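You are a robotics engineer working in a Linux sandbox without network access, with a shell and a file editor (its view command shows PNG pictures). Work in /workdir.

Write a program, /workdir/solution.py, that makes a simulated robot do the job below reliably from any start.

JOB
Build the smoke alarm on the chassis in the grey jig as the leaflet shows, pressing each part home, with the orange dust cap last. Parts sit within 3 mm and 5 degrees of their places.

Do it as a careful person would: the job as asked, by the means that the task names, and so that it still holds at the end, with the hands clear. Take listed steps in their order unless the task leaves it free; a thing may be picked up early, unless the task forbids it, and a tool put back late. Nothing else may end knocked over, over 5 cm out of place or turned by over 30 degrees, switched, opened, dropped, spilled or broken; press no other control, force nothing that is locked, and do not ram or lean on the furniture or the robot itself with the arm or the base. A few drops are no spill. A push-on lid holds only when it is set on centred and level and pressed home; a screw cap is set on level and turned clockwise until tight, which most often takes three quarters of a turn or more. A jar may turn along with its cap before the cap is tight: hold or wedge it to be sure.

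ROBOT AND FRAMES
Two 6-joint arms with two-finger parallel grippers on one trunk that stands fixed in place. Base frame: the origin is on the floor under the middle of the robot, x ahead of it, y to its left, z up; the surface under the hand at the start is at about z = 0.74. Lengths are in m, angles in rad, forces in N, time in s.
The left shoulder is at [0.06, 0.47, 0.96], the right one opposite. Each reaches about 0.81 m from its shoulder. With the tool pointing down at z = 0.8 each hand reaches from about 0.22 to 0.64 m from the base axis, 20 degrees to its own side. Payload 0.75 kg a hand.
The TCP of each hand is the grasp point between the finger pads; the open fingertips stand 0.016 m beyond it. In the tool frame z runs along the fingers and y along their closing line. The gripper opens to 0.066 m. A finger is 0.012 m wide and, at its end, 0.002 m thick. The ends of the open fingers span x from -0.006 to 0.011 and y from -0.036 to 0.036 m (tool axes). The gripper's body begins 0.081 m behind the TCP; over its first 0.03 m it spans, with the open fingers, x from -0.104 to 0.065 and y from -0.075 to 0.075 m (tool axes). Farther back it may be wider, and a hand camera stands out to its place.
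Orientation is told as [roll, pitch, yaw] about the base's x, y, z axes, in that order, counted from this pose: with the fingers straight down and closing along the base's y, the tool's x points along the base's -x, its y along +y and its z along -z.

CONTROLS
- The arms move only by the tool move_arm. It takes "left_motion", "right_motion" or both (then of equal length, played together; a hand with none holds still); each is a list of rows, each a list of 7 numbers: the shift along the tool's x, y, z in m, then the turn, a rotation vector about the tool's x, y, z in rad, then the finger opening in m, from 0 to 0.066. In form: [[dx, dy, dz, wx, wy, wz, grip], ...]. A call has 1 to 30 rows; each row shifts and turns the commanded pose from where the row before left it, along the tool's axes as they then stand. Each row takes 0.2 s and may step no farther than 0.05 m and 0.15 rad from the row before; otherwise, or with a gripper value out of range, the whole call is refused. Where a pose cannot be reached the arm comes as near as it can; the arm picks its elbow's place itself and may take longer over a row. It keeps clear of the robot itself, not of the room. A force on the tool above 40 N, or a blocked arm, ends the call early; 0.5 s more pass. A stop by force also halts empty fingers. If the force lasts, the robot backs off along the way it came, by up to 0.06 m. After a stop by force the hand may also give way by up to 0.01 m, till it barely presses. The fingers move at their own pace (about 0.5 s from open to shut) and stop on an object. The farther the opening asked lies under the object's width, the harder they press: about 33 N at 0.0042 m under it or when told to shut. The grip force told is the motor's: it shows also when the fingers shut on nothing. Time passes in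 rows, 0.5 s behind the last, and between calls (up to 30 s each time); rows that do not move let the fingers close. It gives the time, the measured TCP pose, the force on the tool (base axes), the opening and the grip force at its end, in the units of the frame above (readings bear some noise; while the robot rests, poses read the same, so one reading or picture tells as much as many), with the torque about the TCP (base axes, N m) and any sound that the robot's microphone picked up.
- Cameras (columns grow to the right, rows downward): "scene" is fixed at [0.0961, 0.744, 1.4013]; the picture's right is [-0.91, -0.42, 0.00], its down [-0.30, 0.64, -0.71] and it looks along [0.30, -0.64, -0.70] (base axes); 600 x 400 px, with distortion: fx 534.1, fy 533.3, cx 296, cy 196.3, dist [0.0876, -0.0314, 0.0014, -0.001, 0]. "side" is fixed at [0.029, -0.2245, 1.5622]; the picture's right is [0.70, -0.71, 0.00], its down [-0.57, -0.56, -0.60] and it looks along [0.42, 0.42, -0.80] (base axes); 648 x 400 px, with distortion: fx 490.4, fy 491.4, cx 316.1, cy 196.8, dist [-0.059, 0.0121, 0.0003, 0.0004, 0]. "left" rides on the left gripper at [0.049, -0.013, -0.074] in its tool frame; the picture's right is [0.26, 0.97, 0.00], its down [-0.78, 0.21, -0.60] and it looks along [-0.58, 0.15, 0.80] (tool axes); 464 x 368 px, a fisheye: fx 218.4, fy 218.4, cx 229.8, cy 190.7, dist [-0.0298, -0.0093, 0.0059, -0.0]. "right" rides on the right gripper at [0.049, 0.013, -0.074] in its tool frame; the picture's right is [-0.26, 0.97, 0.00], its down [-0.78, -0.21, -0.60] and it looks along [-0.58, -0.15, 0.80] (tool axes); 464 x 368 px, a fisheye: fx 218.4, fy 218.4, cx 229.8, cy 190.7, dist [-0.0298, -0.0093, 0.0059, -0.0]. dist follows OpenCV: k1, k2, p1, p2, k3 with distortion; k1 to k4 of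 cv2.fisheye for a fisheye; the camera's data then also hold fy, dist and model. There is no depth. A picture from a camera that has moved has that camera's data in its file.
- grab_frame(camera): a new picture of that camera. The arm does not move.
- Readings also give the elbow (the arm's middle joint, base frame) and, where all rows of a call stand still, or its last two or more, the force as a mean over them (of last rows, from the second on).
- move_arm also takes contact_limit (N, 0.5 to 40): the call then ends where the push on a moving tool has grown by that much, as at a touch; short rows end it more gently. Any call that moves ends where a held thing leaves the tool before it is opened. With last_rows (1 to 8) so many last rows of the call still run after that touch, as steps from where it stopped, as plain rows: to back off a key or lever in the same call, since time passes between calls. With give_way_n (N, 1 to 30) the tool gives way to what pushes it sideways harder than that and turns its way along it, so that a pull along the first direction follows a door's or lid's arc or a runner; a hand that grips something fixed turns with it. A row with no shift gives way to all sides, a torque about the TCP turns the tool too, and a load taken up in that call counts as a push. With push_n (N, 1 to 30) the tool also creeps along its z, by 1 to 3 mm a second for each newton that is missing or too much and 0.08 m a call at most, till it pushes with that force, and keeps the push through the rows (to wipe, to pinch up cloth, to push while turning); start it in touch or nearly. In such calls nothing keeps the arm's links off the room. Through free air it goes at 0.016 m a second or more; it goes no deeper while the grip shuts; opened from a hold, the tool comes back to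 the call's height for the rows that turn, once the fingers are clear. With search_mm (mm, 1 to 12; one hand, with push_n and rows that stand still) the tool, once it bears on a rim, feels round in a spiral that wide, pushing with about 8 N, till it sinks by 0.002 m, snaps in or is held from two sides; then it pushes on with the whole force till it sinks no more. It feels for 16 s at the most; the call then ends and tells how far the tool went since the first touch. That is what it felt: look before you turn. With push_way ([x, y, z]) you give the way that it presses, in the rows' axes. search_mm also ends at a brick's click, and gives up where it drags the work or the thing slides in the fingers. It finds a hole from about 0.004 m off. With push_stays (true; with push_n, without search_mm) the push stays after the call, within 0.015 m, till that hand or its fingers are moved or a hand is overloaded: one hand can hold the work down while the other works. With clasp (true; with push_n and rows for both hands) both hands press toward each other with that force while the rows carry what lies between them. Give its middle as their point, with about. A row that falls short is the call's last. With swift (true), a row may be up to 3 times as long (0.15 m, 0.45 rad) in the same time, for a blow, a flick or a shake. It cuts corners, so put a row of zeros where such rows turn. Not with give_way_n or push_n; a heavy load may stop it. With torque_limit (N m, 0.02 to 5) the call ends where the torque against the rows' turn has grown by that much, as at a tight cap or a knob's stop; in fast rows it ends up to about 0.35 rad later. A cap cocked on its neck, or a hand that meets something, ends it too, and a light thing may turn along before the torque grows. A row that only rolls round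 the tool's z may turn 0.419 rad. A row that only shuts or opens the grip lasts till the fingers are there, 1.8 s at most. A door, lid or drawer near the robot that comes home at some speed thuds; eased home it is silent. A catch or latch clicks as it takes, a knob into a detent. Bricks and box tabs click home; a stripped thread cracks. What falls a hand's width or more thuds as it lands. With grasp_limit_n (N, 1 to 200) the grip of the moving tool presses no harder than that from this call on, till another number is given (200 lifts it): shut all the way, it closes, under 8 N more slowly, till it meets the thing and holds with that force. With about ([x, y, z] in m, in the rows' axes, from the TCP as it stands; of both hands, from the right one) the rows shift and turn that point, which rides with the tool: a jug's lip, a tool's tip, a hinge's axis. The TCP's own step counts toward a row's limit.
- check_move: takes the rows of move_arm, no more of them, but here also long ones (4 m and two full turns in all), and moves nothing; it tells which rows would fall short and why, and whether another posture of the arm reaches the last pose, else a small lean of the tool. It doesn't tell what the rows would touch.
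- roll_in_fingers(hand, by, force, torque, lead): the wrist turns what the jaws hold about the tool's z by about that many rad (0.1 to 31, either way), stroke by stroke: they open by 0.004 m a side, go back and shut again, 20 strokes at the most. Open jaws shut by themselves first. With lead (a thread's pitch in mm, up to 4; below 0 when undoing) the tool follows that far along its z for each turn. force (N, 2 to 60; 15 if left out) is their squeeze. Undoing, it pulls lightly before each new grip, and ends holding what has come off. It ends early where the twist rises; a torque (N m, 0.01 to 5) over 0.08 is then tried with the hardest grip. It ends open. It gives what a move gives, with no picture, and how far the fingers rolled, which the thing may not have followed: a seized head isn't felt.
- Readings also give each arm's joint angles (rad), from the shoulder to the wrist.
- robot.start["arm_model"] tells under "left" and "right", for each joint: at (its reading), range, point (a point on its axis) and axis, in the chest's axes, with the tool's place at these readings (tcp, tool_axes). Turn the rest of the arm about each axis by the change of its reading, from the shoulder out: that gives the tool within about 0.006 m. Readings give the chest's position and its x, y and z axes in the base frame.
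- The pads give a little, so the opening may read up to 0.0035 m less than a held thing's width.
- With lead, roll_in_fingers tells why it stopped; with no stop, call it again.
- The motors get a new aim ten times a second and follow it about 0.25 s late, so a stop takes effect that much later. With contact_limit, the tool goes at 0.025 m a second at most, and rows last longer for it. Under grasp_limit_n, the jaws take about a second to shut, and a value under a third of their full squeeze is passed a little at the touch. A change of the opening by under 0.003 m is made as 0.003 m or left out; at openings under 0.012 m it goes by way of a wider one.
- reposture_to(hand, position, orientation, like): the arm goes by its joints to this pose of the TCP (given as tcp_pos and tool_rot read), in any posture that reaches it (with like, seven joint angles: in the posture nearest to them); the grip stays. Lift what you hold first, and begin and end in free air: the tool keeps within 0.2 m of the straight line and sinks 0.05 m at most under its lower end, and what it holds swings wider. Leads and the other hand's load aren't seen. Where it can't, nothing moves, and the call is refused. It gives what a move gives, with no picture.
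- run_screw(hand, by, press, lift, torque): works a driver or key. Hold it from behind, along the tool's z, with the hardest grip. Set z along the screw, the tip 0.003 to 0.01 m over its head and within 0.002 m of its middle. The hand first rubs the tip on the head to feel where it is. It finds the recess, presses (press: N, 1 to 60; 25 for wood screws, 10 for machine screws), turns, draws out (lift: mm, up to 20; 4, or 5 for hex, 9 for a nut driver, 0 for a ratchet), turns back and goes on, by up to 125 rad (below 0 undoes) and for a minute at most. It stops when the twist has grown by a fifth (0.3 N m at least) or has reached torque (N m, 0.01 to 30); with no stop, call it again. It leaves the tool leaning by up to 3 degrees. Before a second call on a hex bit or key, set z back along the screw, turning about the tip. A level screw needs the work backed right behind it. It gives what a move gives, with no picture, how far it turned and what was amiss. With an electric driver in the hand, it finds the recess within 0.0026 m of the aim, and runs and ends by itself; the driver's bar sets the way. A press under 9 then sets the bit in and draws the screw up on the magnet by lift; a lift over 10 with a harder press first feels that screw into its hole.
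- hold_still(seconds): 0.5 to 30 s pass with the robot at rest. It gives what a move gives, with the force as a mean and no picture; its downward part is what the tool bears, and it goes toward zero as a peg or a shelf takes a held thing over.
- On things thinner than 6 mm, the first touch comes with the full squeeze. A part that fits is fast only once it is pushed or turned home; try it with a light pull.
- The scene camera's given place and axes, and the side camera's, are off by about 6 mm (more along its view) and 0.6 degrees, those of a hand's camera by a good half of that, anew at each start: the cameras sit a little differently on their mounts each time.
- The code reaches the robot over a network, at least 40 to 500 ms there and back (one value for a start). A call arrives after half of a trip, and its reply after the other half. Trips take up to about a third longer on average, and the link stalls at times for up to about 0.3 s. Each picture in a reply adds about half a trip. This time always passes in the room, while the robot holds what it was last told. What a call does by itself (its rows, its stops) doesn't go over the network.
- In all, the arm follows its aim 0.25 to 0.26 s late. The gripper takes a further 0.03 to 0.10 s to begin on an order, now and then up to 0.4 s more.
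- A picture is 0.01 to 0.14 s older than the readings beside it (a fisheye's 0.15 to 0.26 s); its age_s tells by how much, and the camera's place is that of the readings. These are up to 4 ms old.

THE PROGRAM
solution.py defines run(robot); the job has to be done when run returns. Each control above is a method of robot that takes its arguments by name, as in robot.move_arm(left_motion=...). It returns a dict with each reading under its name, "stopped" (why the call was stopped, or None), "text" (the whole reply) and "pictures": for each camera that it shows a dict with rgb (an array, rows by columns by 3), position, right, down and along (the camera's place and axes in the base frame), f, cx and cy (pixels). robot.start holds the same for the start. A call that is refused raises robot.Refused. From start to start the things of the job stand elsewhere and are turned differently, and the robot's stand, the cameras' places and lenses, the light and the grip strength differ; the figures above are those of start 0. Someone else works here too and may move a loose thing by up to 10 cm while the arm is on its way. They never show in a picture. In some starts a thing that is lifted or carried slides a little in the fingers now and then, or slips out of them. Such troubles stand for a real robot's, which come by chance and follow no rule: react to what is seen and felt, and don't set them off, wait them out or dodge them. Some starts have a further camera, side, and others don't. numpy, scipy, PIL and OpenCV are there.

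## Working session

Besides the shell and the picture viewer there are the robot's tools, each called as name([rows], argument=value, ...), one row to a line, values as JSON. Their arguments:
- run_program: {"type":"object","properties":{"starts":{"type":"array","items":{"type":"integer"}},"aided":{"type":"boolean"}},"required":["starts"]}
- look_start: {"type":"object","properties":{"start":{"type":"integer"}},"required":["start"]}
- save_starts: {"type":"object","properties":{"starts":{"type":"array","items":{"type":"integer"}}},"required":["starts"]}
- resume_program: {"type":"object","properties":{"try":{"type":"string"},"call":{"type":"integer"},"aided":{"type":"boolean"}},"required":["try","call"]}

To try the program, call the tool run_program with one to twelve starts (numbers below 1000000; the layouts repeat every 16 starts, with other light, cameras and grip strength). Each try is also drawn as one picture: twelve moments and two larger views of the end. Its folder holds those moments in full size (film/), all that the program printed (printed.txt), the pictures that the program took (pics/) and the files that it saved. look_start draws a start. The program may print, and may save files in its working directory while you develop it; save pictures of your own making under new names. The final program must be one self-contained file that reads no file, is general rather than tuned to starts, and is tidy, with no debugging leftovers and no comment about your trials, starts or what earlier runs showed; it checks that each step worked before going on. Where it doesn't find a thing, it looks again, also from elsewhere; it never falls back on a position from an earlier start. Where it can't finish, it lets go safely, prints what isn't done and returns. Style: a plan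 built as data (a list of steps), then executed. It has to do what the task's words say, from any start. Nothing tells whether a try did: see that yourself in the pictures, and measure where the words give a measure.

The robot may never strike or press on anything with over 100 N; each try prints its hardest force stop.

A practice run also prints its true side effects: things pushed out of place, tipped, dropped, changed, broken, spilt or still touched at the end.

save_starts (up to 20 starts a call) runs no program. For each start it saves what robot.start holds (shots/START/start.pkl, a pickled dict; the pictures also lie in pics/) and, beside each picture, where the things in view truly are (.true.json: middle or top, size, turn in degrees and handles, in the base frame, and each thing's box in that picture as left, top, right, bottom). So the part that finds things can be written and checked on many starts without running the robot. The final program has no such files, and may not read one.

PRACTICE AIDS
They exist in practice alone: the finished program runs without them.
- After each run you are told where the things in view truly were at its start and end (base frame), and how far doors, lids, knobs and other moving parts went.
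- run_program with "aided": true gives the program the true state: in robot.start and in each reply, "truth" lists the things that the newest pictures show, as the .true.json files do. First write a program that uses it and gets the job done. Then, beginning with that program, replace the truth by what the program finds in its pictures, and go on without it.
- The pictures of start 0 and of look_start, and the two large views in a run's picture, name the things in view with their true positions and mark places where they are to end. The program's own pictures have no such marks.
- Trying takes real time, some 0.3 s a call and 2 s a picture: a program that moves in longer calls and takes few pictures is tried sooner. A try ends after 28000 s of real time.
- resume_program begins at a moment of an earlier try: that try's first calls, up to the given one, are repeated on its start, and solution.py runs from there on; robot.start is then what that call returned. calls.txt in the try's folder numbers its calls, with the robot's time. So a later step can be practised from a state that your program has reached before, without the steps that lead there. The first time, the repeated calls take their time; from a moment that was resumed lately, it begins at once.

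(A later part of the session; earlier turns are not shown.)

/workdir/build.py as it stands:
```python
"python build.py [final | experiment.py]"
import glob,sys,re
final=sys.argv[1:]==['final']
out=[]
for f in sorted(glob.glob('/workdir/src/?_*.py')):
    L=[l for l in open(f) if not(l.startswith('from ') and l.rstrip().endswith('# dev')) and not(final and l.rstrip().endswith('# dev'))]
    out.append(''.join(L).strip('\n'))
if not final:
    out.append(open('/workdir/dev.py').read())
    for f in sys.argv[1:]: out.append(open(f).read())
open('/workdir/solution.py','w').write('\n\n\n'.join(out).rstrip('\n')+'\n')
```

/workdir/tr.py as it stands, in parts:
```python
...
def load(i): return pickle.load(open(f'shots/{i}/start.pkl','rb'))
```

```bash
cd /workdir && cut -c1-200 runs/008_start13/trace.txt | head -120
```

```text
0|3|0     mv l 10 [330.90 399.40 220.80] err [0.90 -0.60 0.80] [-0.40 -0.50 -0.20] F [4.50 -1.50 1.20]  
0|7|0     mv r 18 [329.40 -399.70 219.70] err [-0.60 0.30 -0.30] [0.90 -0.10 -0.10] F [4.80 1.40 0.70]  
1|7|1   fit 1 fingers held px 12.44 e 0.82 c 0.99 d [1.90 -0.30 1.20] [0.30 -0.20 -0.20]
2|7|1   fit 2 fingers held px 1.02 e 0.80 c 0.99 d [0.00 0.10 0.10] [-0.10 -0.00 -0.40]
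3|7|2   fit 3 fingers held px 0.75 e 0.77 c 0.99 d [-0.00 -0.10 -0.00] [0.00 -0.10 0.00]
3|7|2 fingers left [50.30 -13.44 -72.26]
4|7|2   fit 4 fingers held px 12.44 e 0.73 c 0.99 d [-5.80 1.90 4.00] [-0.50 0.20 -0.50]
5|7|3   fit 5 fingers held px 1.06 e 0.68 c 0.99 d [-0.10 0.10 0.00] [0.10 -0.00 -0.20]
6|7|3   fit 6 fingers held px 0.77 e 0.69 c 0.98 d [-0.10 -0.00 0.20] [0.30 0.10 -0.00]
6|7|3 fingers right [43.87 8.83 -69.05]
6|23|3     mv l 12 [522.10 140.80 177.20] err [1.20 1.70 -6.80] [0.30 1.20 0.60] F [-8.00 6.20 -1.20]  
7|23|5 recognise chassis [0.76 0.62 0.49 0.47 0.43] [[0.88 0.93] [0.80 0.87] [0.66 0.74] [0.67 0.72]]
7|23|5 rest chassis [0.57] -0.24 [-1.64 -0.45 0.00]
7|23|5   fit 7 chassis  px 1.18 e 0.88 c 0.93 d [0.10 0.00 0.00] [0.10 -0.10 0.10]
7|30|6     mv l 18 [507.80 117.00 125.60] err [2.60 0.60 -0.00] [0.40 -0.30 -0.20] F [-7.50 10.30 -0.10]  
8|30|6   fit 8 chassis  px 6.78 e 0.89 c 0.93 d [-1.70 2.00 -0.50] [-0.00 -0.60 -0.30]
8|34|6     mv l 12 [551.00 186.70 69.20] err [-1.30 -3.60 -2.70] [-0.60 0.30 -0.10] F [10.90 -4.00 -1.50]  
9|34|6   fit 9 chassis  px 5.53 e 0.89 c 0.92 d [1.60 1.40 0.30] [-0.40 -0.40 0.00]
9|41|6     mv l 27 [508.00 194.60 118.10] err [0.80 1.30 3.50] [-0.10 -0.40 0.60] F [7.40 -2.50 -1.80]  
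10|41|6   fit 10 chassis  px 3.95 e 0.88 c 0.94 d [-0.90 1.10 -0.20] [0.00 0.20 0.20]
10|41|6 errors [0.11 -0.44 0.16 -1.03 -0.69 0.18] [0.00 0.14 -2.10 0.05 -2.20 -0.07]
10|46|6     mv l 20 [329.50 402.70 222.60] err [-0.50 2.80 2.60] [-0.40 -0.60 -0.50] F [4.70 -0.60 0.30]  
10|52|6     mv r 25 [491.50 26.40 122.30] err [0.00 0.30 -8.90] [-1.10 0.90 -0.00] F [-9.10 -8.80 0.40]  
11|52|7   fit 11 chassis  px 37.76 e 0.91 c 0.93 d [-3.90 -0.20 -0.60] [-2.20 -1.90 4.80]
11|60|7     mv r 17 [482.30 117.50 114.90] err [3.10 0.60 0.20] [-0.10 -0.70 -0.10] F [-6.60 -13.00 0.10]  
12|60|7   fit 12 chassis  px 9.30 e 0.89 c 0.92 d [-12.00 -5.30 -10.50] [-1.30 0.70 0.10]
12|64|7     mv r 13 [500.30 107.80 82.40] err [-3.70 1.00 -5.70] [-0.20 0.50 0.10] F [9.70 13.00 -2.30]  
13|64|7   fit 13 chassis  px 4.52 e 0.88 c 0.94 d [0.40 -0.90 -0.40] [-0.20 0.00 0.00]
13|74|7     mv r 20 [525.80 43.40 78.40] err [1.60 2.00 8.30] [0.80 -0.50 0.30] F [3.20 2.80 0.90]  
14|74|8   fit 14 chassis  px 3.77 e 0.92 c 0.94 d [1.40 0.00 1.00] [0.40 -0.30 0.10]
14|74|8 errors [-0.38 -0.14 -0.21 1.11 -1.00 4.05] [-0.13 0.52 -2.91 -2.36 2.64 5.42]
14|74|8 base [3.82 1.14 -17.99] [0.07 -0.04 -90.02]
14|77|8     mv r 7 [360.10 74.30 70.90] err [-0.30 -3.60 -5.40] [-1.00 0.00 -0.30] F [5.10 6.70 -2.10]  
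15|77|10 recognise circuit board [0.48 0.46 0.22 0.20 0.20] [[0.87 0.96] [0.87 0.96] [0.87 0.96] [0.29 0.81]]
15|85|10     mv r 14 [334.00 124.10 82.60] err [2.00 -0.20 1.20] [0.10 -0.30 -0.30] F [3.50 12.20 -1.30]  
16|85|10   fit 16 circuit board  px 4.52 e 0.92 c 0.98 d [-1.80 -0.30 -1.90] [0.40 0.30 -0.30]
16|85|10 rest circuit board [1.57 9.29] 1.06 [0.29 0.74 0.00]
16|85|10 TRUTH circuit board [342.00 131.00 7.00] 173.00 0
16|85|10 est [340.79 131.29 7.27]
16|85|10 plan circuit board left cost 4.05 0.76 via -1 lean 14.75
16|90|10     mv r 20 [329.00 -398.60 219.70] err [-1.00 1.40 -0.30] [1.50 0.10 0.30] F [3.40 1.00 -0.90]  
16|94|10     mv l 13 [375.30 131.20 34.50] err [1.40 2.60 -5.10] [0.70 0.30 -0.20] F [-4.60 6.50 1.50]  
17|94|10   fit 17 circuit board  px 5.01 e 0.87 c 0.97 d [1.70 0.00 0.50] [0.10 -0.70 0.10]
17|96|10     mv l 2 [375.50 128.50 20.00] err [0.90 0.20 -0.80] [0.30 0.20 0.10] F [0.50 0.10 1.30]  
18|96|11   fit 18 circuit board  px 2.20 e 0.87 c 0.97 d [0.20 -0.10 0.10] [-0.10 -0.10 0.10]
18|98|11     mv l 2 [374.00 127.40 8.70] err [-0.60 -0.90 0.50] [-0.30 -0.20 0.10] F [0.70 0.30 2.10]  
18|99|11     mv l 1 [374.60 129.10 7.80] err [-0.00 0.80 -0.40] [0.30 -0.00 -0.40] F [-3.20 1.50 1.70]  
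19|99|11   fit 19 circuit board  px 2.31 e 0.85 c 0.97 d [0.60 -0.20 -0.10] [-0.10 -0.20 0.10]
19|100|11     mv l 1 [374.80 125.60 8.20] err [0.10 -2.60 -0.10] [-0.40 -0.10 0.00] F [1.10 -0.10 -2.50]  
19|101|11     mv l 1 [373.70 130.50 7.70] err [-1.10 2.20 -0.50] [0.40 -0.00 -0.00] F [5.80 -6.50 -4.10]  
19|102|11     mv l 1 [373.90 127.60 8.40] err [-0.80 -0.60 0.10] [-0.20 0.20 0.30] F [-6.00 5.10 1.40]  
19|102|11 gripped 38.20 hand in part [-29.86 0.90 8.13]
20|102|11   fit 20 circuit board held px 4.19 e 0.86 c 0.97 d [-0.40 0.30 0.40] [0.20 -0.00 -0.40]
20|106|11     mv l 4 [374.90 129.30 37.00] err [0.20 1.40 -1.20] [0.50 -0.20 -0.20] F [0.50 0.10 -3.80]  
21|106|11   fit 21 circuit board held px 1.95 e 0.85 c 0.97 d [-0.00 0.00 0.10] [0.10 -0.20 -0.10]
21|106|11 in hand [0.16 -0.03 -0.33] [0.26 -0.01 -0.96]
21|112|11     mv l 14 [522.30 168.90 58.50] err [-1.20 -2.50 1.30] [-0.70 0.60 0.50] F [-6.20 3.80 0.90]  
22|112|11   fit 22 chassis  px 3.50 e 0.93 c 0.87 d [-0.50 0.00 -0.10] [-0.00 0.00 -0.00]
22|112|12   fit 22 circuit board held px 1.89 e 0.78 c 0.90 d [0.00 0.00 0.10] [0.20 -0.30 0.10]
22|112|12 in hand [0.20 -0.00 -0.45] [0.27 -0.01 -0.96]
22|112|12 OFFSET [-0.06 -2.10 30.72] [-0.52 0.11 0.63]
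22|114|12     mv l 2 [524.50 171.80 43.00] err [0.80 0.60 -1.10] [0.20 -0.40 -0.30] F [1.10 -0.40 2.40]  
23|114|12   fit 23 chassis  px 2.15 e 0.92 c 0.87 d [0.10 0.20 0.10] [-0.40 -0.30 0.00]
23|114|12   fit 23 circuit board held px 1.88 e 0.77 c 0.91 d [0.00 0.00 0.20] [-0.00 -0.30 0.00]
23|114|12 in hand [0.21 0.02 -0.56] [0.27 -0.00 -0.96]
23|114|12 OFFSET [0.48 0.58 14.45] [0.32 -0.49 -0.23]
23|116|12     mv l 1 [523.20 169.60 38.60] err [-0.50 -1.70 -0.40] [-0.20 0.10 0.00] F [-6.50 2.40 1.30]  
24|116|12   fit 24 chassis  px 1.90 e 0.92 c 0.86 d [0.10 0.10 -0.20] [-0.10 0.10 -0.10]
24|116|12   fit 24 circuit board held px 1.88 e 0.76 c 0.91 d [0.00 0.00 0.10] [-0.30 0.00 0.10]
24|116|12 in hand [0.16 0.04 -0.46] [0.26 -0.00 -0.97]
24|116|12 OFFSET [-0.53 -1.09 10.64] [-0.46 -0.00 0.22]
24|119|12     mv l 7 [527.80 170.90 33.10] err [3.90 -0.40 8.10] [-0.50 -0.80 0.10] F [5.20 -2.80 0.50] stopped in row 8 (left hand): the force on the tool changed by as much as was asked; the command
25|119|13   fit 25 chassis  px 2.04 e 0.91 c 0.84 d [0.50 -0.10 0.20] [0.10 0.80 -0.20]
25|119|13   fit 25 circuit board held px 1.88 e 0.78 c 0.91 d [0.00 0.00 -0.10] [-0.70 0.40 -0.10]
25|119|13 in hand [-0.00 -0.00 -0.07] [0.25 -0.01 -0.97]
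25|119|13 OFFSET [3.74 0.06 4.71] [-1.12 -0.83 0.08]
25|119|13 search [-5.20 1.90 8.00] None the left tool went since the first touch: [-0.0003, 0.0001, -0.0018]
26|119|13   fit 26 chassis  px 2.29 e 0.91 c 0.84 d [-0.30 0.30 0.10] [-0.00 0.10 -0.30]
26|119|13   fit 26 circuit board held px 1.88 e 0.80 c 0.92 d [0.20 0.10 1.10] [-0.60 -2.00 0.40]
26|119|13 in hand [-0.01 0.04 -0.31] [0.24 0.02 -0.97]
26|119|13 OFFSET [4.65 -0.38 3.91] [-2.51 -3.39 -0.21]
26|142|13     mv l 7 [523.70 179.00 53.10] err [-6.60 9.10 -17.30] [1.50 2.00 0.40] F [-0.50 0.20 -3.60]  
27|142|13   fit 27 chassis  px 2.20 e 0.92 c 0.87 d [-0.20 -0.40 0.40] [-0.20 -0.30 -0.00]
27|142|14   fit 27 circuit board  px 11.04 e 0.79 c 0.92 d [0.40 -0.10 0.90] [-0.80 -1.90 0.00]
27|142|14 AFTER circuit board [0.44 5.15 4.59] [5.26 -3.27 -0.19]
27|142|14 TRUTH circuit board [524.00 141.00 31.00] -90.00 5
27|145|14     mv l 5 [438.50 150.60 60.90] err [2.60 2.80 1.20] [0.30 -0.20 0.70] F [4.60 -4.30 -2.90]  
28|145|15 recognise yellow sensor [0.63 0.59 0.57 0.56 0.55] [[0.93 0.93] [0.93 0.93] [0.80 0.69] [0.93 0.93]]
28|151|15     mv l 11 [421.50 124.50 47.10] err [1.70 -1.20 1.90] [-0.20 -0.60 0.10] F [3.30 -3.00 -2.70]  
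29|151|15   fit 29 yellow sensor  px 6.55 e 0.94 c 0.91 d [2.10 0.50 1.40] [2.80 10.40 1.00]
29|151|15 rest yellow sensor [3.96 22.42] -3.58 [0.01 2.11 0.00]
29|151|15 TRUTH yellow sensor [419.00 124.00 4.00] -101.00 90
29|151|15 est [419.48 123.37 3.97]
29|151|16 plan yellow sensor left cost 12.95 5.18 via -1 lean 45.07
29|156|16     mv l 16 [421.10 123.60 32.70] err [-0.30 -1.30 -0.30] [-0.30 0.00 -0.40] F [1.20 -2.10 2.50]  
30|156|16   fit 30 yellow sensor  px 4.31 e 0.92 c 0.92 d [1.70 1.10 -1.20] [-0.30 -0.70 -0.20]
30|158|16     mv l 3 [421.00 126.30 14.80] err [-0.60 1.30 0.80] [0.20 0.00 -0.10] F [-3.80 2.80 2.70]  
31|158|16   fit 31 yellow sensor  px 2.97 e 0.93 c 0.87 d [1.00 -0.10 -0.20] [-0.70 -0.50 -0.10]
31|160|16     mv l 2 [422.60 125.60 5.10] err [0.80 0.60 0.40] [0.30 -0.10 0.20] F [-4.90 4.50 6.30]  
32|160|16   fit 32 yellow sensor  px 2.71 e 0.95 c 0.81 d [0.70 0.20 0.20] [-0.90 -2.40 0.40]
32|160|16 gripped 10.80 hand in part [2.00 -0.78 8.59]
33|160|16   fit 33 yellow sensor held px 2.37 e 0.94 c 0.74 d [0.40 -0.00 0.80] [1.30 -0.30 0.40]
33|163|16     mv l 6 [421.20 126.70 32.80] err [-1.80 -0.50 -1.60] [-0.30 0.40 -0.10] F [3.40 -4.50 -4.70]  
34|163|16   fit 34 yellow sensor held px 1.68 e 0.89 c 0.88 d [-0.10 -0.10 0.10] [0.20 0.30 -1.40]
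34|163|16 in hand [0.20 -0.03 -1.42] [0.71 0.01 -0.71]
34|172|16     mv l 31 [515.40 140.70 54.30] err [-1.50 -0.60 -0.80] [0.20 0.20 -0.30] F [-3.10 3.50 3.00]  
35|172|16   fit 35 chassis  px 3.64 e 0.77 c 0.88 d [-1.30 0.20 -0.20] [0.30 0.20 -0.10]
35|172|16   fit 35 yellow sensor held px 1.64 e 0.87 c 0.95 d [-0.90 0.20 1.90] [0.50 2.90 0.20]
35|172|16 in hand [0.36 -0.06 -2.01] [0.73 0.02 -0.69]
35|172|16 OFFSET [-0.86 -0.28 23.86] [0.32 1.47 -0.01]
35|174|16     mv l 4 [518.40 141.50 42.20] err [1.10 0.30 0.60] [-0.10 0.10 0.20] F [0.60 -0.50 2.00]  
36|174|17   fit 36 chassis  px 2.46 e 0.75 c 0.88 d [-0.60 -0.00 0.10] [0.10 0.10 -0.10]
36|174|17   fit 36 yellow sensor held px 1.65 e 0.92 c 0.92 d [-0.50 0.20 1.50] [0.40 -0.10 0.10]
36|174|17 in hand [0.58 -0.10 -2.40] [0.72 0.02 -0.69]
36|174|17 OFFSET [0.61 0.25 11.87] [-0.07 0.00 0.28]
36|176|17     mv l 1 [518.10 141.30 37.00] err [0.80 0.20 0.80] [-0.20 -0.50 -0.00] F [1.30 -1.40 1.50]  
37|176|17   fit 37 chassis  px 2.12 e 0.72 c 0.88 d [-0.20 0.30 -0.10] [0.20 0.10 -0.00]
37|176|17   fit 37 yellow sensor held px 1.63 e 0.88 c 0.91 d [-0.20 0.20 1.10] [-0.20 -0.90 0.20]
37|176|17 in hand [0.78 -0.16 -2.62] [0.72 0.02 -0.70]
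37|176|17 OFFSET [0.28 0.05 6.90] [-0.39 -1.09 0.15]
```

```bash
cd /workdir && cat > t7.py <<'E'
import pickle,glob,numpy as np,sys
np.set_printoptions(precision=1,suppress=True,linewidth=190)
rows=[]
for f in sorted(glob.glob(f'runs/{sys.argv[1]}_*/moves.pkl')):
    M=pickle.load(open(f,'rb')); prev={}
    for m in M:
        s=m['side']; h0=prev.get(s,np.zeros(6))
        if not m['stopped']:
            for j in range(6): rows.append((j,h0[j],m['heading'][j],(m['goal']-m['before'])[j]*1e3,(m['after']-m['goal'])[j]*1e3,m['n'],(m['c1']-m['c0'])[j]*1e3,(m['after']-m['before'])[j]*1e3))
        prev[s]=np.where(m['heading']!=0,m['heading'],h0)*(not m['stopped'])
R=np.array(rows)
for j in range(6):
    print('joint',j)
    for lo,hi in ((0.5,4),(4,15),(15,80),(80,9999)):
        o=''
        for a,b in((1,1),(-1,-1),(-1,1),(1,-1)):
            k=(R[:,0]==j)&(R[:,1]==a)&(R[:,2]==b)&(abs(R[:,3])>lo)&(abs(R[:,3])<=hi)
            o+='  %+d>%+d n=%2d %5.1f±%4.1f'%(a,b,k.sum(),R[k,4].mean() if k.any() else 0,R[k,4].std() if k.any() else 0)
        print('  %4d'%hi,o)
E
python t7.py 008; grep -h "stopped in\|search" runs/008_*/trace.txt | cut -c1-330; tail -12 runs/008_start13/trace.txt | cut -c1-170; grep -v "  fit\|  mv" runs/008_start0/trace.txt | cut -c1-170 | tail -28
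```

```text
joint 0
     4   +1>+1 n=16  -0.7± 1.4  -1>-1 n= 4   0.8± 2.3  -1>+1 n= 7   0.1± 5.1  +1>-1 n= 6   2.7± 4.0
    15   +1>+1 n= 3   1.3± 0.8  -1>-1 n= 2  -0.3± 1.5  -1>+1 n= 3  -4.3± 0.7  +1>-1 n= 1   5.3± 0.0
    80   +1>+1 n= 2   0.0± 0.7  -1>-1 n= 1  12.2± 0.0  -1>+1 n= 0   0.0± 0.0  +1>-1 n= 3   3.4± 1.8
  9999   +1>+1 n=10   1.7± 6.9  -1>-1 n=14   0.1± 6.7  -1>+1 n=15  -3.9± 2.9  +1>-1 n=13   2.9± 5.7
joint 1
     4   +1>+1 n= 4  -1.6± 2.8  -1>-1 n= 2  -2.5± 0.1  -1>+1 n= 2  -0.4± 0.7  +1>-1 n= 4  -3.9± 5.1
    15   +1>+1 n=12  -5.1±10.8  -1>-1 n= 1  -4.4± 0.0  -1>+1 n= 1   3.7± 0.0  +1>-1 n= 1   9.5± 0.0
    80   +1>+1 n=20  -3.8±11.5  -1>-1 n= 6   2.9± 7.9  -1>+1 n= 2  -1.7± 2.1  +1>-1 n= 6   1.9± 3.6
  9999   +1>+1 n=10   8.0± 6.9  -1>-1 n=14  -9.1± 8.7  -1>+1 n=20   9.4±11.3  +1>-1 n= 8   9.0±24.6
joint 2
     4   +1>+1 n= 2   3.8± 0.0  -1>-1 n= 3  -4.2± 2.2  -1>+1 n= 4   5.2± 2.8  +1>-1 n= 5  -5.2± 3.5
    15   +1>+1 n=10  -3.2± 7.7  -1>-1 n= 5  -6.1± 8.4  -1>+1 n=10   0.4± 6.0  +1>-1 n= 5   0.3± 3.2
    80   +1>+1 n= 6   1.1± 6.9  -1>-1 n= 2  -0.6± 2.2  -1>+1 n= 5  -6.1± 7.7  +1>-1 n= 2  -4.1± 9.0
  9999   +1>+1 n=19   3.1± 9.6  -1>-1 n= 6 -10.3±10.2  -1>+1 n=12  -2.0±11.4  +1>-1 n=17 -11.9±12.0
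joint 3
     4   +1>+1 n= 4  -1.8± 2.2  -1>-1 n= 2  -3.5± 1.0  -1>+1 n= 5   4.0± 3.8  +1>-1 n= 4  -2.5± 5.6
    15   +1>+1 n= 1  10.1± 0.0  -1>-1 n= 6   3.5± 6.1  -1>+1 n= 8   6.8± 2.7  +1>-1 n= 7  -2.0± 6.3
    80   +1>+1 n= 3   2.5±14.2  -1>-1 n= 6   1.0±11.0  -1>+1 n= 0   0.0± 0.0  +1>-1 n= 4   5.6±11.5
  9999   +1>+1 n=13  12.7±12.5  -1>-1 n=14  -3.7± 4.0  -1>+1 n=18   6.5±12.8  +1>-1 n=17  -0.7±13.4
joint 4
     4   +1>+1 n= 1   4.9± 0.0  -1>-1 n= 3   0.9± 4.9  -1>+1 n= 3   0.4± 0.7  +1>-1 n= 2  -2.5± 0.7
    15   +1>+1 n= 2   0.6± 5.3  -1>-1 n= 6  -0.8± 2.0  -1>+1 n= 4   5.7± 5.0  +1>-1 n= 4  -6.6± 3.8
    80   +1>+1 n= 4   0.5± 2.8  -1>-1 n=21   1.4± 7.4  -1>+1 n= 3   4.5± 4.6  +1>-1 n= 5   7.0± 3.3
  9999   +1>+1 n= 5   1.3± 9.3  -1>-1 n=13   1.6± 8.9  -1>+1 n=17   8.3± 9.9  +1>-1 n=17   0.3± 7.9
joint 5
     4   +1>+1 n= 3  -0.7± 2.6  -1>-1 n= 2  -1.6± 2.5  -1>+1 n= 6  -0.5± 2.7  +1>-1 n= 4  -2.6± 3.5
    15   +1>+1 n= 6  -0.5± 8.6  -1>-1 n= 1   3.9± 0.0  -1>+1 n= 3  -4.3± 5.6  +1>-1 n= 5  -4.2± 3.1
    80   +1>+1 n= 7  -5.9± 9.2  -1>-1 n= 5   0.5±15.5  -1>+1 n= 6  -1.0± 4.8  +1>-1 n= 1  -3.3± 0.0
  9999   +1>+1 n=18  -0.5± 7.3  -1>-1 n=17  -2.7± 8.1  -1>+1 n=12  -3.7± 8.8  +1>-1 n=17   2.8±12.9
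24|145|13     mv l 8 [524.40 170.10 33.10] err [3.10 -0.30 7.70] [-0.40 -0.80 -0.00] F [2.20 -1.20 2.00] stopped in row 9 (left hand): the force on the tool changed by as much as was asked; the commanded pose now lies on the row's line, as far along as the tool got stopped in row 9 (left hand): the force on the tool changed by a
25|145|13 search [4.20 -2.20 8.10] None the left tool went since the first touch: [0.0, -0.0001, -0.0014]
24|115|12     mv l 7 [466.00 122.20 31.00] err [0.80 -0.70 5.20] [-0.30 -0.10 -0.30] F [0.60 1.00 2.20] stopped in row 8 (left hand): the force on the tool changed by as much as was asked; the commanded pose now lies on the row's line, as far along as the tool got stopped in row 8 (left hand): the force on the tool changed by as
25|115|13 search [5.00 -3.30 8.10] None the left tool went since the first touch: [-0.0008, 0.0025, -0.0007]
46|234|20     mv r 13 [569.80 -315.80 37.70] err [8.60 11.10 34.80] [2.10 -2.90 0.20] F [4.00 -1.50 1.70] stopped in row 4 (right hand): the force on the tool passed its limit at 46 N (the readings are from after the stop); the commanded pose is now the measured one stops so far: 1, the hardest at 46 N / stopped in row 4 (right 
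51|262|22     mv r 8 [584.70 -314.70 46.70] err [13.50 4.50 43.00] [1.60 -3.20 -0.80] F [-2.10 0.50 2.90] stopped in row 4 (right hand): the force on the tool passed its limit at 40 N (the readings are from after the stop); the commanded pose is now the measured one stops so far: 2, the hardest at 46 N / stopped in row 4 (right 
51|266|22     mv r 8 [588.30 -316.40 42.70] err [16.40 2.70 39.50] [1.70 -4.50 -0.50] F [-3.70 -1.60 2.90] stopped in row 6 (right hand): the force on the tool passed its limit at 40 N (the readings are from after the stop); the commanded pose is now the measured one stops so far: 3, the hardest at 46 N / stopped in row 6 (right
52|271|23     mv r 7 [588.30 -317.00 41.80] err [16.60 2.10 38.60] [1.60 -4.40 -0.70] F [-3.90 1.50 3.00] stopped in row 7 (right hand): the force on the tool passed its limit at 40 N (the readings are from after the stop); the commanded pose is now the measured one stops so far: 4, the hardest at 46 N / stopped in row 7 (right 
57|308|25     mv r 3 [574.50 -319.70 17.90] err [4.90 0.50 13.30] [0.50 -1.90 0.40] F [-2.20 -0.10 2.00] stopped in row 4 (right hand): the force on the tool passed its limit at 45 N (the readings are from after the stop); the commanded pose is now the measured one stops so far: 5, the hardest at 46 N / stopped in row 4 (right h
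24|119|12     mv l 7 [527.80 170.90 33.10] err [3.90 -0.40 8.10] [-0.50 -0.80 0.10] F [5.20 -2.80 0.50] stopped in row 8 (left hand): the force on the tool changed by as much as was asked; the commanded pose now lies on the row's line, as far along as the tool got stopped in row 8 (left hand): the force on the tool changed by as
25|119|13 search [-5.20 1.90 8.00] None the left tool went since the first touch: [-0.0003, 0.0001, -0.0018]
37|177|17     mv l 5 [517.40 140.70 36.00] err [-0.00 -0.50 9.10] [0.20 -0.60 -0.20] F [-0.80 0.40 2.10] stopped in row 3 (left hand): the force on the tool changed by as much as was asked; the commanded pose now lies on the row's line, as far along as the tool got stopped in row 3 (left hand): the force on the tool changed by a
38|177|17 search [-5.50 1.90 14.00] None the left tool went since the first touch: [-0.0011, 0.0, -0.0008]
38|177|17 in hand [1.26 -0.35 -3.04] [0.71 0.02 -0.71]
38|177|17 OFFSET [-0.49 0.41 5.91] [0.23 -1.46 -0.63]
38|177|17 search [-5.50 1.90 14.00] None the left tool went since the first touch: [-0.0011, 0.0, -0.0008]
39|177|18   fit 39 chassis  px 2.55 e 0.57 c 0.86 d [0.30 0.40 -0.50] [0.10 -0.10 0.10]
39|177|18   fit 39 yellow sensor held px 1.63 e 0.85 c 0.91 d [0.40 -0.40 -1.30] [-0.30 -0.80 1.70]
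39|177|18 in hand [1.02 -0.24 -2.84] [0.70 0.02 -0.71]
39|177|18 OFFSET [0.44 -1.99 5.71] [-1.08 -4.07 -1.28]
39|200|18     mv l 7 [511.20 151.20 51.50] err [-7.70 13.10 -24.70] [0.40 0.80 0.60] F [3.70 -3.50 -4.50]  
40|200|18   fit 40 chassis  px 2.05 e 0.64 c 0.87 d [-0.40 -0.20 0.10] [0.10 0.20 0.10]
40|200|18   fit 40 yellow sensor  px 4.42 e 0.60 c 0.54 d [4.30 0.80 0.10] [-1.90 -2.50 -0.90]
40|200|18 AFTER yellow sensor [1.97 0.44 5.71] [4.08 -1.07 -1.28]
40|200|18 TRUTH yellow sensor [488.00 144.00 23.00] -155.00 90
10|46|7 errors [0.09 -0.12 -0.01 -2.21 0.08 1.43] [0.12 0.16 1.80 2.72 1.45 -1.44]
14|100|9 errors [-0.09 -0.32 0.21 0.34 -0.76 0.44] [-0.60 -1.40 -0.81 3.18 3.46 2.66]
14|100|9 base [1.91 0.94 -18.00] [0.09 -0.07 -89.95]
15|109|10 recognise circuit board [0.36 0.30 0.28 0.26 0.21] [[0.89 0.99] [0.49 0.96] [0.89 0.99] [0.89 0.99]]
16|114|11 rest circuit board [676.85 680.60] 15.40 [-1.79 -19.58 0.00]
16|114|11 TRUTH circuit board [339.00 327.00 21.00] -125.00 21
16|114|11 est [338.55 327.10 22.65]
16|114|11 plan circuit board left cost 4.98 1.92 via -1 lean 30.24
19|128|11 gripped 38.40 hand in part [-28.38 0.23 7.61]
21|132|12 in hand [0.47 -0.23 -0.52] [-0.26 -0.02 -0.97]
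22|136|12 in hand [1.00 -0.29 -0.62] [-0.29 -0.01 -0.96]
22|136|12 OFFSET [1.58 3.36 23.08] [2.68 0.18 0.37]
23|139|13 in hand [1.03 -0.25 -0.59] [-0.30 -0.01 -0.95]
23|139|13 OFFSET [-1.45 -1.66 16.91] [0.26 0.49 0.09]
24|142|13 in hand [0.94 -0.24 -0.41] [-0.30 -0.01 -0.95]
24|142|13 OFFSET [1.12 0.11 11.77] [-0.34 0.16 0.04]
25|145|13 in hand [1.06 -0.25 -0.45] [-0.30 -0.01 -0.96]
25|145|13 OFFSET [2.68 0.17 4.29] [-0.47 -0.97 -0.30]
25|145|13 search [4.20 -2.20 8.10] None the left tool went since the first touch: [0.0, -0.0001, -0.0014]
26|145|14 in hand [0.95 -0.20 -0.58] [-0.27 -0.02 -0.96]
26|145|14 OFFSET [4.50 -0.69 4.67] [-3.12 -3.06 0.56]
27|169|14 AFTER circuit board [-0.99 3.57 5.69] [5.00 -1.88 2.85]
27|169|14 TRUTH circuit board [524.00 139.00 31.00] -88.00 5
28|178|15 recognise yellow sensor [0.71 0.56 0.56 0.55 0.54] [[0.96 0.97] [0.96 0.97] [0.95 0.97] [0.71 0.72]]
29|188|15 rest yellow sensor [0.72 11.39] -1.98 [-0.35 0.05 0.00]
29|188|15 TRUTH yellow sensor [617.00 16.00 4.00] -122.00 90
29|188|15 est [618.82 12.56 4.02]
29|188|16 no plan
```

```bash
cd /workdir; ls; wc -l src/* x1.py build.py
```

```text
build.py
cal.py
cam.py
dev.py
ex1.py
ex2.py
ex3.py
ex4.py
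explore_base.py
fT.pkl
ffit.py
ffit2.py
fits
fp.json
fz.py
geo.py
kin.py
lay.py
models0.py
models1.py
mont.py
o1.txt
o2.txt
obs.pkl
obs.py
par_board.json
par_chassis.json
par_cover.json
pics
ren.py
runs
sheet.py
shots
show.py
solution.py
src
start0
t1.py
t2.py
t3.py
t4.py
t5.py
t6.py
t7.py
tr.py
trace.txt
v
x1.py
  149 src/a_geometry.py
  371 src/b_vision.py
  137 src/c_models.py
  206 src/d_world.py
  144 src/e_hand.py
  129 src/f_planner.py
  246 src/h_job.py
   75 x1.py
   11 build.py
 1468 total
```

```bash
cd /workdir; cat src/a_geometry.py src/e_hand.py
```

```text
import itertools
from dataclasses import dataclass, field

import cv2
import numpy as np
from scipy.spatial import ConvexHull
from scipy.spatial.transform import Rotation

cv2.setNumThreads(1)

# ---------------------------------------------------------------- geometry

MM = 1e-3
DEG = np.pi / 180
UP = np.array([0.0, 0.0, 1.0])
DOWN = np.diag([-1.0, 1.0, -1.0])
TABLE = 0.74


def turn(axis, angle):
    """Rotation about one coordinate axis; takes arrays of angles too."""
    angle = np.asarray(angle, float)
    i, j = (axis + 1) % 3, (axis + 2) % 3
    R = np.zeros(angle.shape + (3, 3))
    R[..., axis, axis] = 1
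    R[..., i, i] = R[..., j, j] = np.cos(angle)
    R[..., j, i] = np.sin(angle)
    R[..., i, j] = -np.sin(angle)
    return R


def rx(angle):
    return turn(0, angle)


def ry(angle):
    return turn(1, angle)


def rz(angle):
    return turn(2, angle)


def expm(vector):
    return cv2.Rodrigues(np.asarray(vector, float))[0]


def logm(R):
    return Rotation.from_matrix(R).as_rotvec()


def norm(vector):
    return np.linalg.norm(vector, axis=-1)


def angle_between(a, b):
    return np.arctan2(norm(np.cross(a, b)), np.dot(a, b))


def swing(a, b):
    """The smallest rotation that takes direction a to direction b."""
    axis = np.cross(a, b)
    if norm(axis) < 1e-9:
        axis = np.cross(a, [0.6, 0.48, 0.64])
    return expm(axis / norm(axis) * angle_between(a, b))


def frame(R=np.eye(3), p=(0, 0, 0)):
    R, p = np.asarray(R), np.asarray(p)
    T = np.zeros(np.broadcast_shapes(R.shape[:-2], p.shape[:-1]) + (4, 4))
    T[..., :3, :3], T[..., :3, 3], T[..., 3, 3] = R, p, 1
    return T


def inv(T):
    return frame(T[:3, :3].T, -T[:3, :3].T @ T[:3, 3])


def apply(T, points):
    return np.asarray(points) @ T[:3, :3].T + T[:3, 3]


def shifted(T, by):
    return frame(p=by) @ T


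def raised(T, by):
    return shifted(T, by * UP)


def moved(T, step, pivot):
    """T after a step of three shifts and three turns about the pivot."""
    R = expm(step[3:])
    return frame(R, pivot + step[:3] - R @ pivot) @ T


def step_to(T, origin, pivot):
    """The step about the pivot that takes origin to T."""
    D = T @ inv(origin)
    return np.r_[apply(D, pivot) - pivot, logm(D[:3, :3])]


def spread(metres, degrees):
    """Covariance of a pose from one or three deviations of place and of turn."""
    return np.diag(np.r_[np.ones(3) * metres, np.ones(3) * degrees * DEG] ** 2)


# ---------------------------------------------------------------- kinematics

SIDE = {"left": -1, "right": 1}
UPPER_ARM = np.array([0.06, 0.0, 0.3])
FOREARM = 0.3
WRIST_TO_TCP = 0.1997
WRIST_AXES = np.array([[0.0, 0, 1], [0, 1, 0], [-1, 0, 0]])


def shoulder(side):
    return np.array([0.06, -SIDE[side] * 0.47, 0.96])


def forward(side, q):
    """The TCP for joint angles: waist, shoulder, elbow, forearm, wrist, roll."""
    upper = rz(q[0]) @ ry(q[1])
    fore = upper @ ry(q[2] - np.pi / 2)
    R = fore @ rx(q[3]) @ ry(q[4]) @ rx(q[5]) @ WRIST_AXES
    return frame(R, shoulder(side) + upper @ UPPER_ARM + FOREARM * fore[:, 0] + WRIST_TO_TCP * R[:, 2])


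def inverse(side, T):
    """Joint angles for one or many TCP poses, and the wrist's distance from the shoulder."""
    wrist = T[..., :3, 3] - WRIST_TO_TCP * T[..., :3, 2] - shoulder(side)
    reach, upper, crook = norm(wrist), norm(UPPER_ARM), np.arctan2(UPPER_ARM[0], UPPER_ARM[2])
    lift = np.arccos(np.clip((upper ** 2 + reach ** 2 - FOREARM ** 2) / (2 * upper * reach), -1, 1))
    bend = np.arccos(np.clip((upper ** 2 + FOREARM ** 2 - reach ** 2) / (2 * upper * FOREARM), -1, 1))
    waist = np.arctan2(wrist[..., 1], wrist[..., 0])
    pitch = np.arccos(wrist[..., 2] / reach) - lift - crook
    elbow = np.pi - bend + crook
    M = np.swapaxes(rz(waist) @ ry(pitch + elbow - np.pi / 2), -1, -2) @ T[..., :3, :3] @ WRIST_AXES.T
    return np.stack([waist, pitch, elbow, np.arctan2(M[..., 1, 0], -M[..., 2, 0]),
                     np.arccos(np.clip(M[..., 0, 0], -1, 1)), np.arctan2(M[..., 0, 1], M[..., 0, 2])], -1), reach


def jacobian(pose_at, at, pivot):
    """Steps about the pivot for a unit change of each argument of pose_at."""
    base, columns = inv(pose_at(at)), []
    for nudge in np.eye(len(at)) * 1e-6:
        D = pose_at(at + nudge) @ base
        columns.append(np.r_[apply(D, pivot) - pivot, D[2, 1], D[0, 2], D[1, 0]] / 1e-6)
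    return np.array(columns).T
from d_world import *  # dev

# ---------------------------------------------------------------- arms

OPEN = 0.066
TIPS = frame(p=(0.0025, 0, 0.016))
STIFFNESS = np.array([43.0, 265, 227, 10, 37, 10])
FRICTION = np.array([3.5, 12, 7.5, 4, 3.5, 5]) * 1e-3
SAG = np.array([0, 0, 0, 0, 0, 0]) * 1e-3
ARM_DOUBT = np.r_[[0.04] * 6, [0.002, 0.002, 0.002, 0.004, 0.004, 0.004], [0.006] * 3, [0.003] * 3, [0.004] * 3]
PLAY = slice(6, 12)


class Hand:
    """One arm with its gripper and camera. Its frame lies between the fingertips.

    The errors are those of the joints' zeros, the joints' play, the base's place and the camera's mount.
    """

    def __init__(self, robot, belief, side):
        self.robot, self.belief, self.side = robot, belief, side
        self.errors = np.zeros(len(ARM_DOUBT))
        belief.join(self, np.diag(ARM_DOUBT ** 2))
        self.grip, self.lag, self.held = OPEN, np.zeros(6), None
        self.read(robot.start)
        axes = forward(side, self.joints)[:3, :3].T @ View(robot.start["pictures"][side]).stated[:3, :3]
        self.mount = frame(axes, (0.0486, SIDE[side] * 0.013, -0.0733))
        self.fingers = Thing(belief, Kind("fingers", finger_solids(OPEN), ()))
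        self.fingers.put(inv(self.mount) @ TIPS, spread(3 * MM, 0.4), self)
        self.last_seen_at = self.joints

    def read(self, reply):
        R = Rotation.from_euler("xyz", reply[self.side + "_tool_rot"]).as_matrix() @ DOWN
        self.joints = inverse(self.side, frame(R, reply[self.side + "_tcp_pos"]))[0]
        self.gap = reply[self.side + "_finger_gap"]
        self.force = np.array(reply[self.side + "_ft_force"])

    def correct(self, change):
        self.errors = self.errors + change

    def lens_on_tool(self, errors):
        return self.mount @ frame(expm(errors[18:]), errors[15:18])

    def camera(self, joints=None, errors=None):
        joints = self.joints if joints is None else joints
        errors = self.errors if errors is None else errors
        return shifted(forward(self.side, joints + errors[:6] + errors[PLAY]) @ self.lens_on_tool(errors), errors[12:15])

    def pose(self, joints=None):
        return self.camera(joints) @ self.fingers.pose

    def solve(self, T):
        """The joint readings at which the hand is at T, and the reach that this takes."""
        tool = shifted(T @ inv(self.lens_on_tool(self.errors) @ self.fingers.pose), -self.errors[12:15])
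        joints, reach = inverse(self.side, tool)
        return joints - self.errors[:6] - self.errors[PLAY], reach

    def strain(self, T):
        """A cost for the posture at T: infinite out of reach, and high near the limits."""
        q, reach = self.solve(T)
        q = np.moveaxis(q, -1, 0)
        allowed = ((reach < 0.594) & (reach > 0.24) & (q[1] < 1.18) & (np.abs(q[3]) < 2.0) & (q[4] > 0.2)
                   & (q[4] < 2.1) & (np.abs(q[5]) < 2.9))
        cost = (np.maximum(reach - 0.565, 0) / 0.025) ** 2 + (np.maximum(0.33 - reach, 0) / 0.06) ** 2
        cost += (np.maximum(0.5 - q[4], 0) / 0.25) ** 2 + 0.05 * q[5] ** 2 + 0.2 * q[3] ** 2
        return np.where(allowed, cost, np.inf)

    def look(self):
        view = View(self.robot.grab_frame(camera=self.side)["pictures"][self.side], self)
        kept = 0.85 * np.exp(-np.abs(view.joints - self.last_seen_at).sum() / 0.7)
        play = np.arange(self.slot.start, self.slot.stop)[PLAY]
        self.errors[PLAY] *= kept
        self.belief.covariance[play] *= kept
        self.belief.covariance[:, play] *= kept
        self.belief.covariance[play, play] += (1 - kept ** 2) * ARM_DOUBT[PLAY] ** 2
        self.lag = self.lag + self.joints - view.joints
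        self.joints = self.last_seen_at = view.joints
        self.fingers.bodies = [(finger_solids(self.gap), frame())]
        trace_view(view)  # dev
        return view

    def follow(self, path, still=1, **options):
        """Plays a path of joint readings, leading each joint by its friction so that it arrives."""
        command, lag, at = [self.joints + self.lag], self.lag, self.joints
        heading = np.zeros(6)
        for q in path:
            moving = np.abs(q - at) > 5e-4
            heading = np.where(moving, np.sign(q - at), heading)
            lag, at = np.where(moving, SAG + FRICTION * heading, lag), np.where(moving, q, at)
            command.append(at + lag)
        rows = self.rows(command + command[-1:] * still)
        before = self.joints
        for first in range(0, len(rows), 30):
            reply = self.send(rows[first:first + 30], **options)
            if reply["stopped"]:
                self.lag = SAG.copy()
                break
        else:
            followed = (heading != 0) & (np.abs(self.joints - before) > 0.003)
            self.lag = np.where(followed, lag, np.clip(command[-1] - self.joints, SAG - FRICTION, SAG + FRICTION))
        trace_move(self, before, path, command, heading, reply, options)  # dev
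        return reply

    def rows(self, command):
        rows = []
        for a, b in zip(command, command[1:]):
            for pieces in itertools.count(1):
                poses = [forward(self.side, q) for q in np.linspace(a, b, pieces + 1)]
                steps = [inv(A) @ B for A, B in zip(poses, poses[1:])]
                steps = np.array([np.r_[step[:3, 3], logm(step[:3, :3])] for step in steps])
                if norm(steps[:, :3]).max() < 0.049 and norm(steps[:, 3:]).max() < 0.148:
                    break
            rows += [[*map(float, step), self.grip] for step in steps]
        return rows

    def send(self, rows, **options):
        reply = self.robot.move_arm(**{self.side + "_motion": rows}, **options)
        self.read(reply)
        return reply

    def line(self, start, goal, stride):
        """Joint readings that take the tips along a straight line while the wrist turns evenly."""
        a, b = self.pose(start), goal
        end = self.solve(goal)[0]
        count = int(max(norm(b[:3, 3] - a[:3, 3]) / stride, norm(end - start) / 0.135)) + 1
        path = []
        for share in np.arange(1, count + 1) / count:
            q = start + share * (end - start)
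            on_line = frame(self.pose(q)[:3, :3], a[:3, 3] + share * (b[:3, 3] - a[:3, 3]))
            bent, reach = self.solve(on_line)
            path.append(bent if 0.25 < reach < 0.598 and np.abs(bent - q).max() < 0.4 else q)
        return path

    def go(self, *poses, stride=0.035, **options):
        path = [self.joints]
        for T in poses:
            path += self.line(path[-1], T, stride)
        if norm(self.pose(path[-2])[:3, 3] - poses[-1][:3, 3]) > 0.008 or norm(path[-1] - path[-2]) > 0.04:
            path[-1:] = [path[-2] + share * (path[-1] - path[-2]) for share in (0.65, 0.92, 1)]
        return self.follow(path[1:], **options)

    def set_grip(self, opening, **options):
        self.grip = float(np.clip(opening, 0, OPEN))
        return self.send([[0.0] * 6 + [self.grip]] * 2, **options)
```

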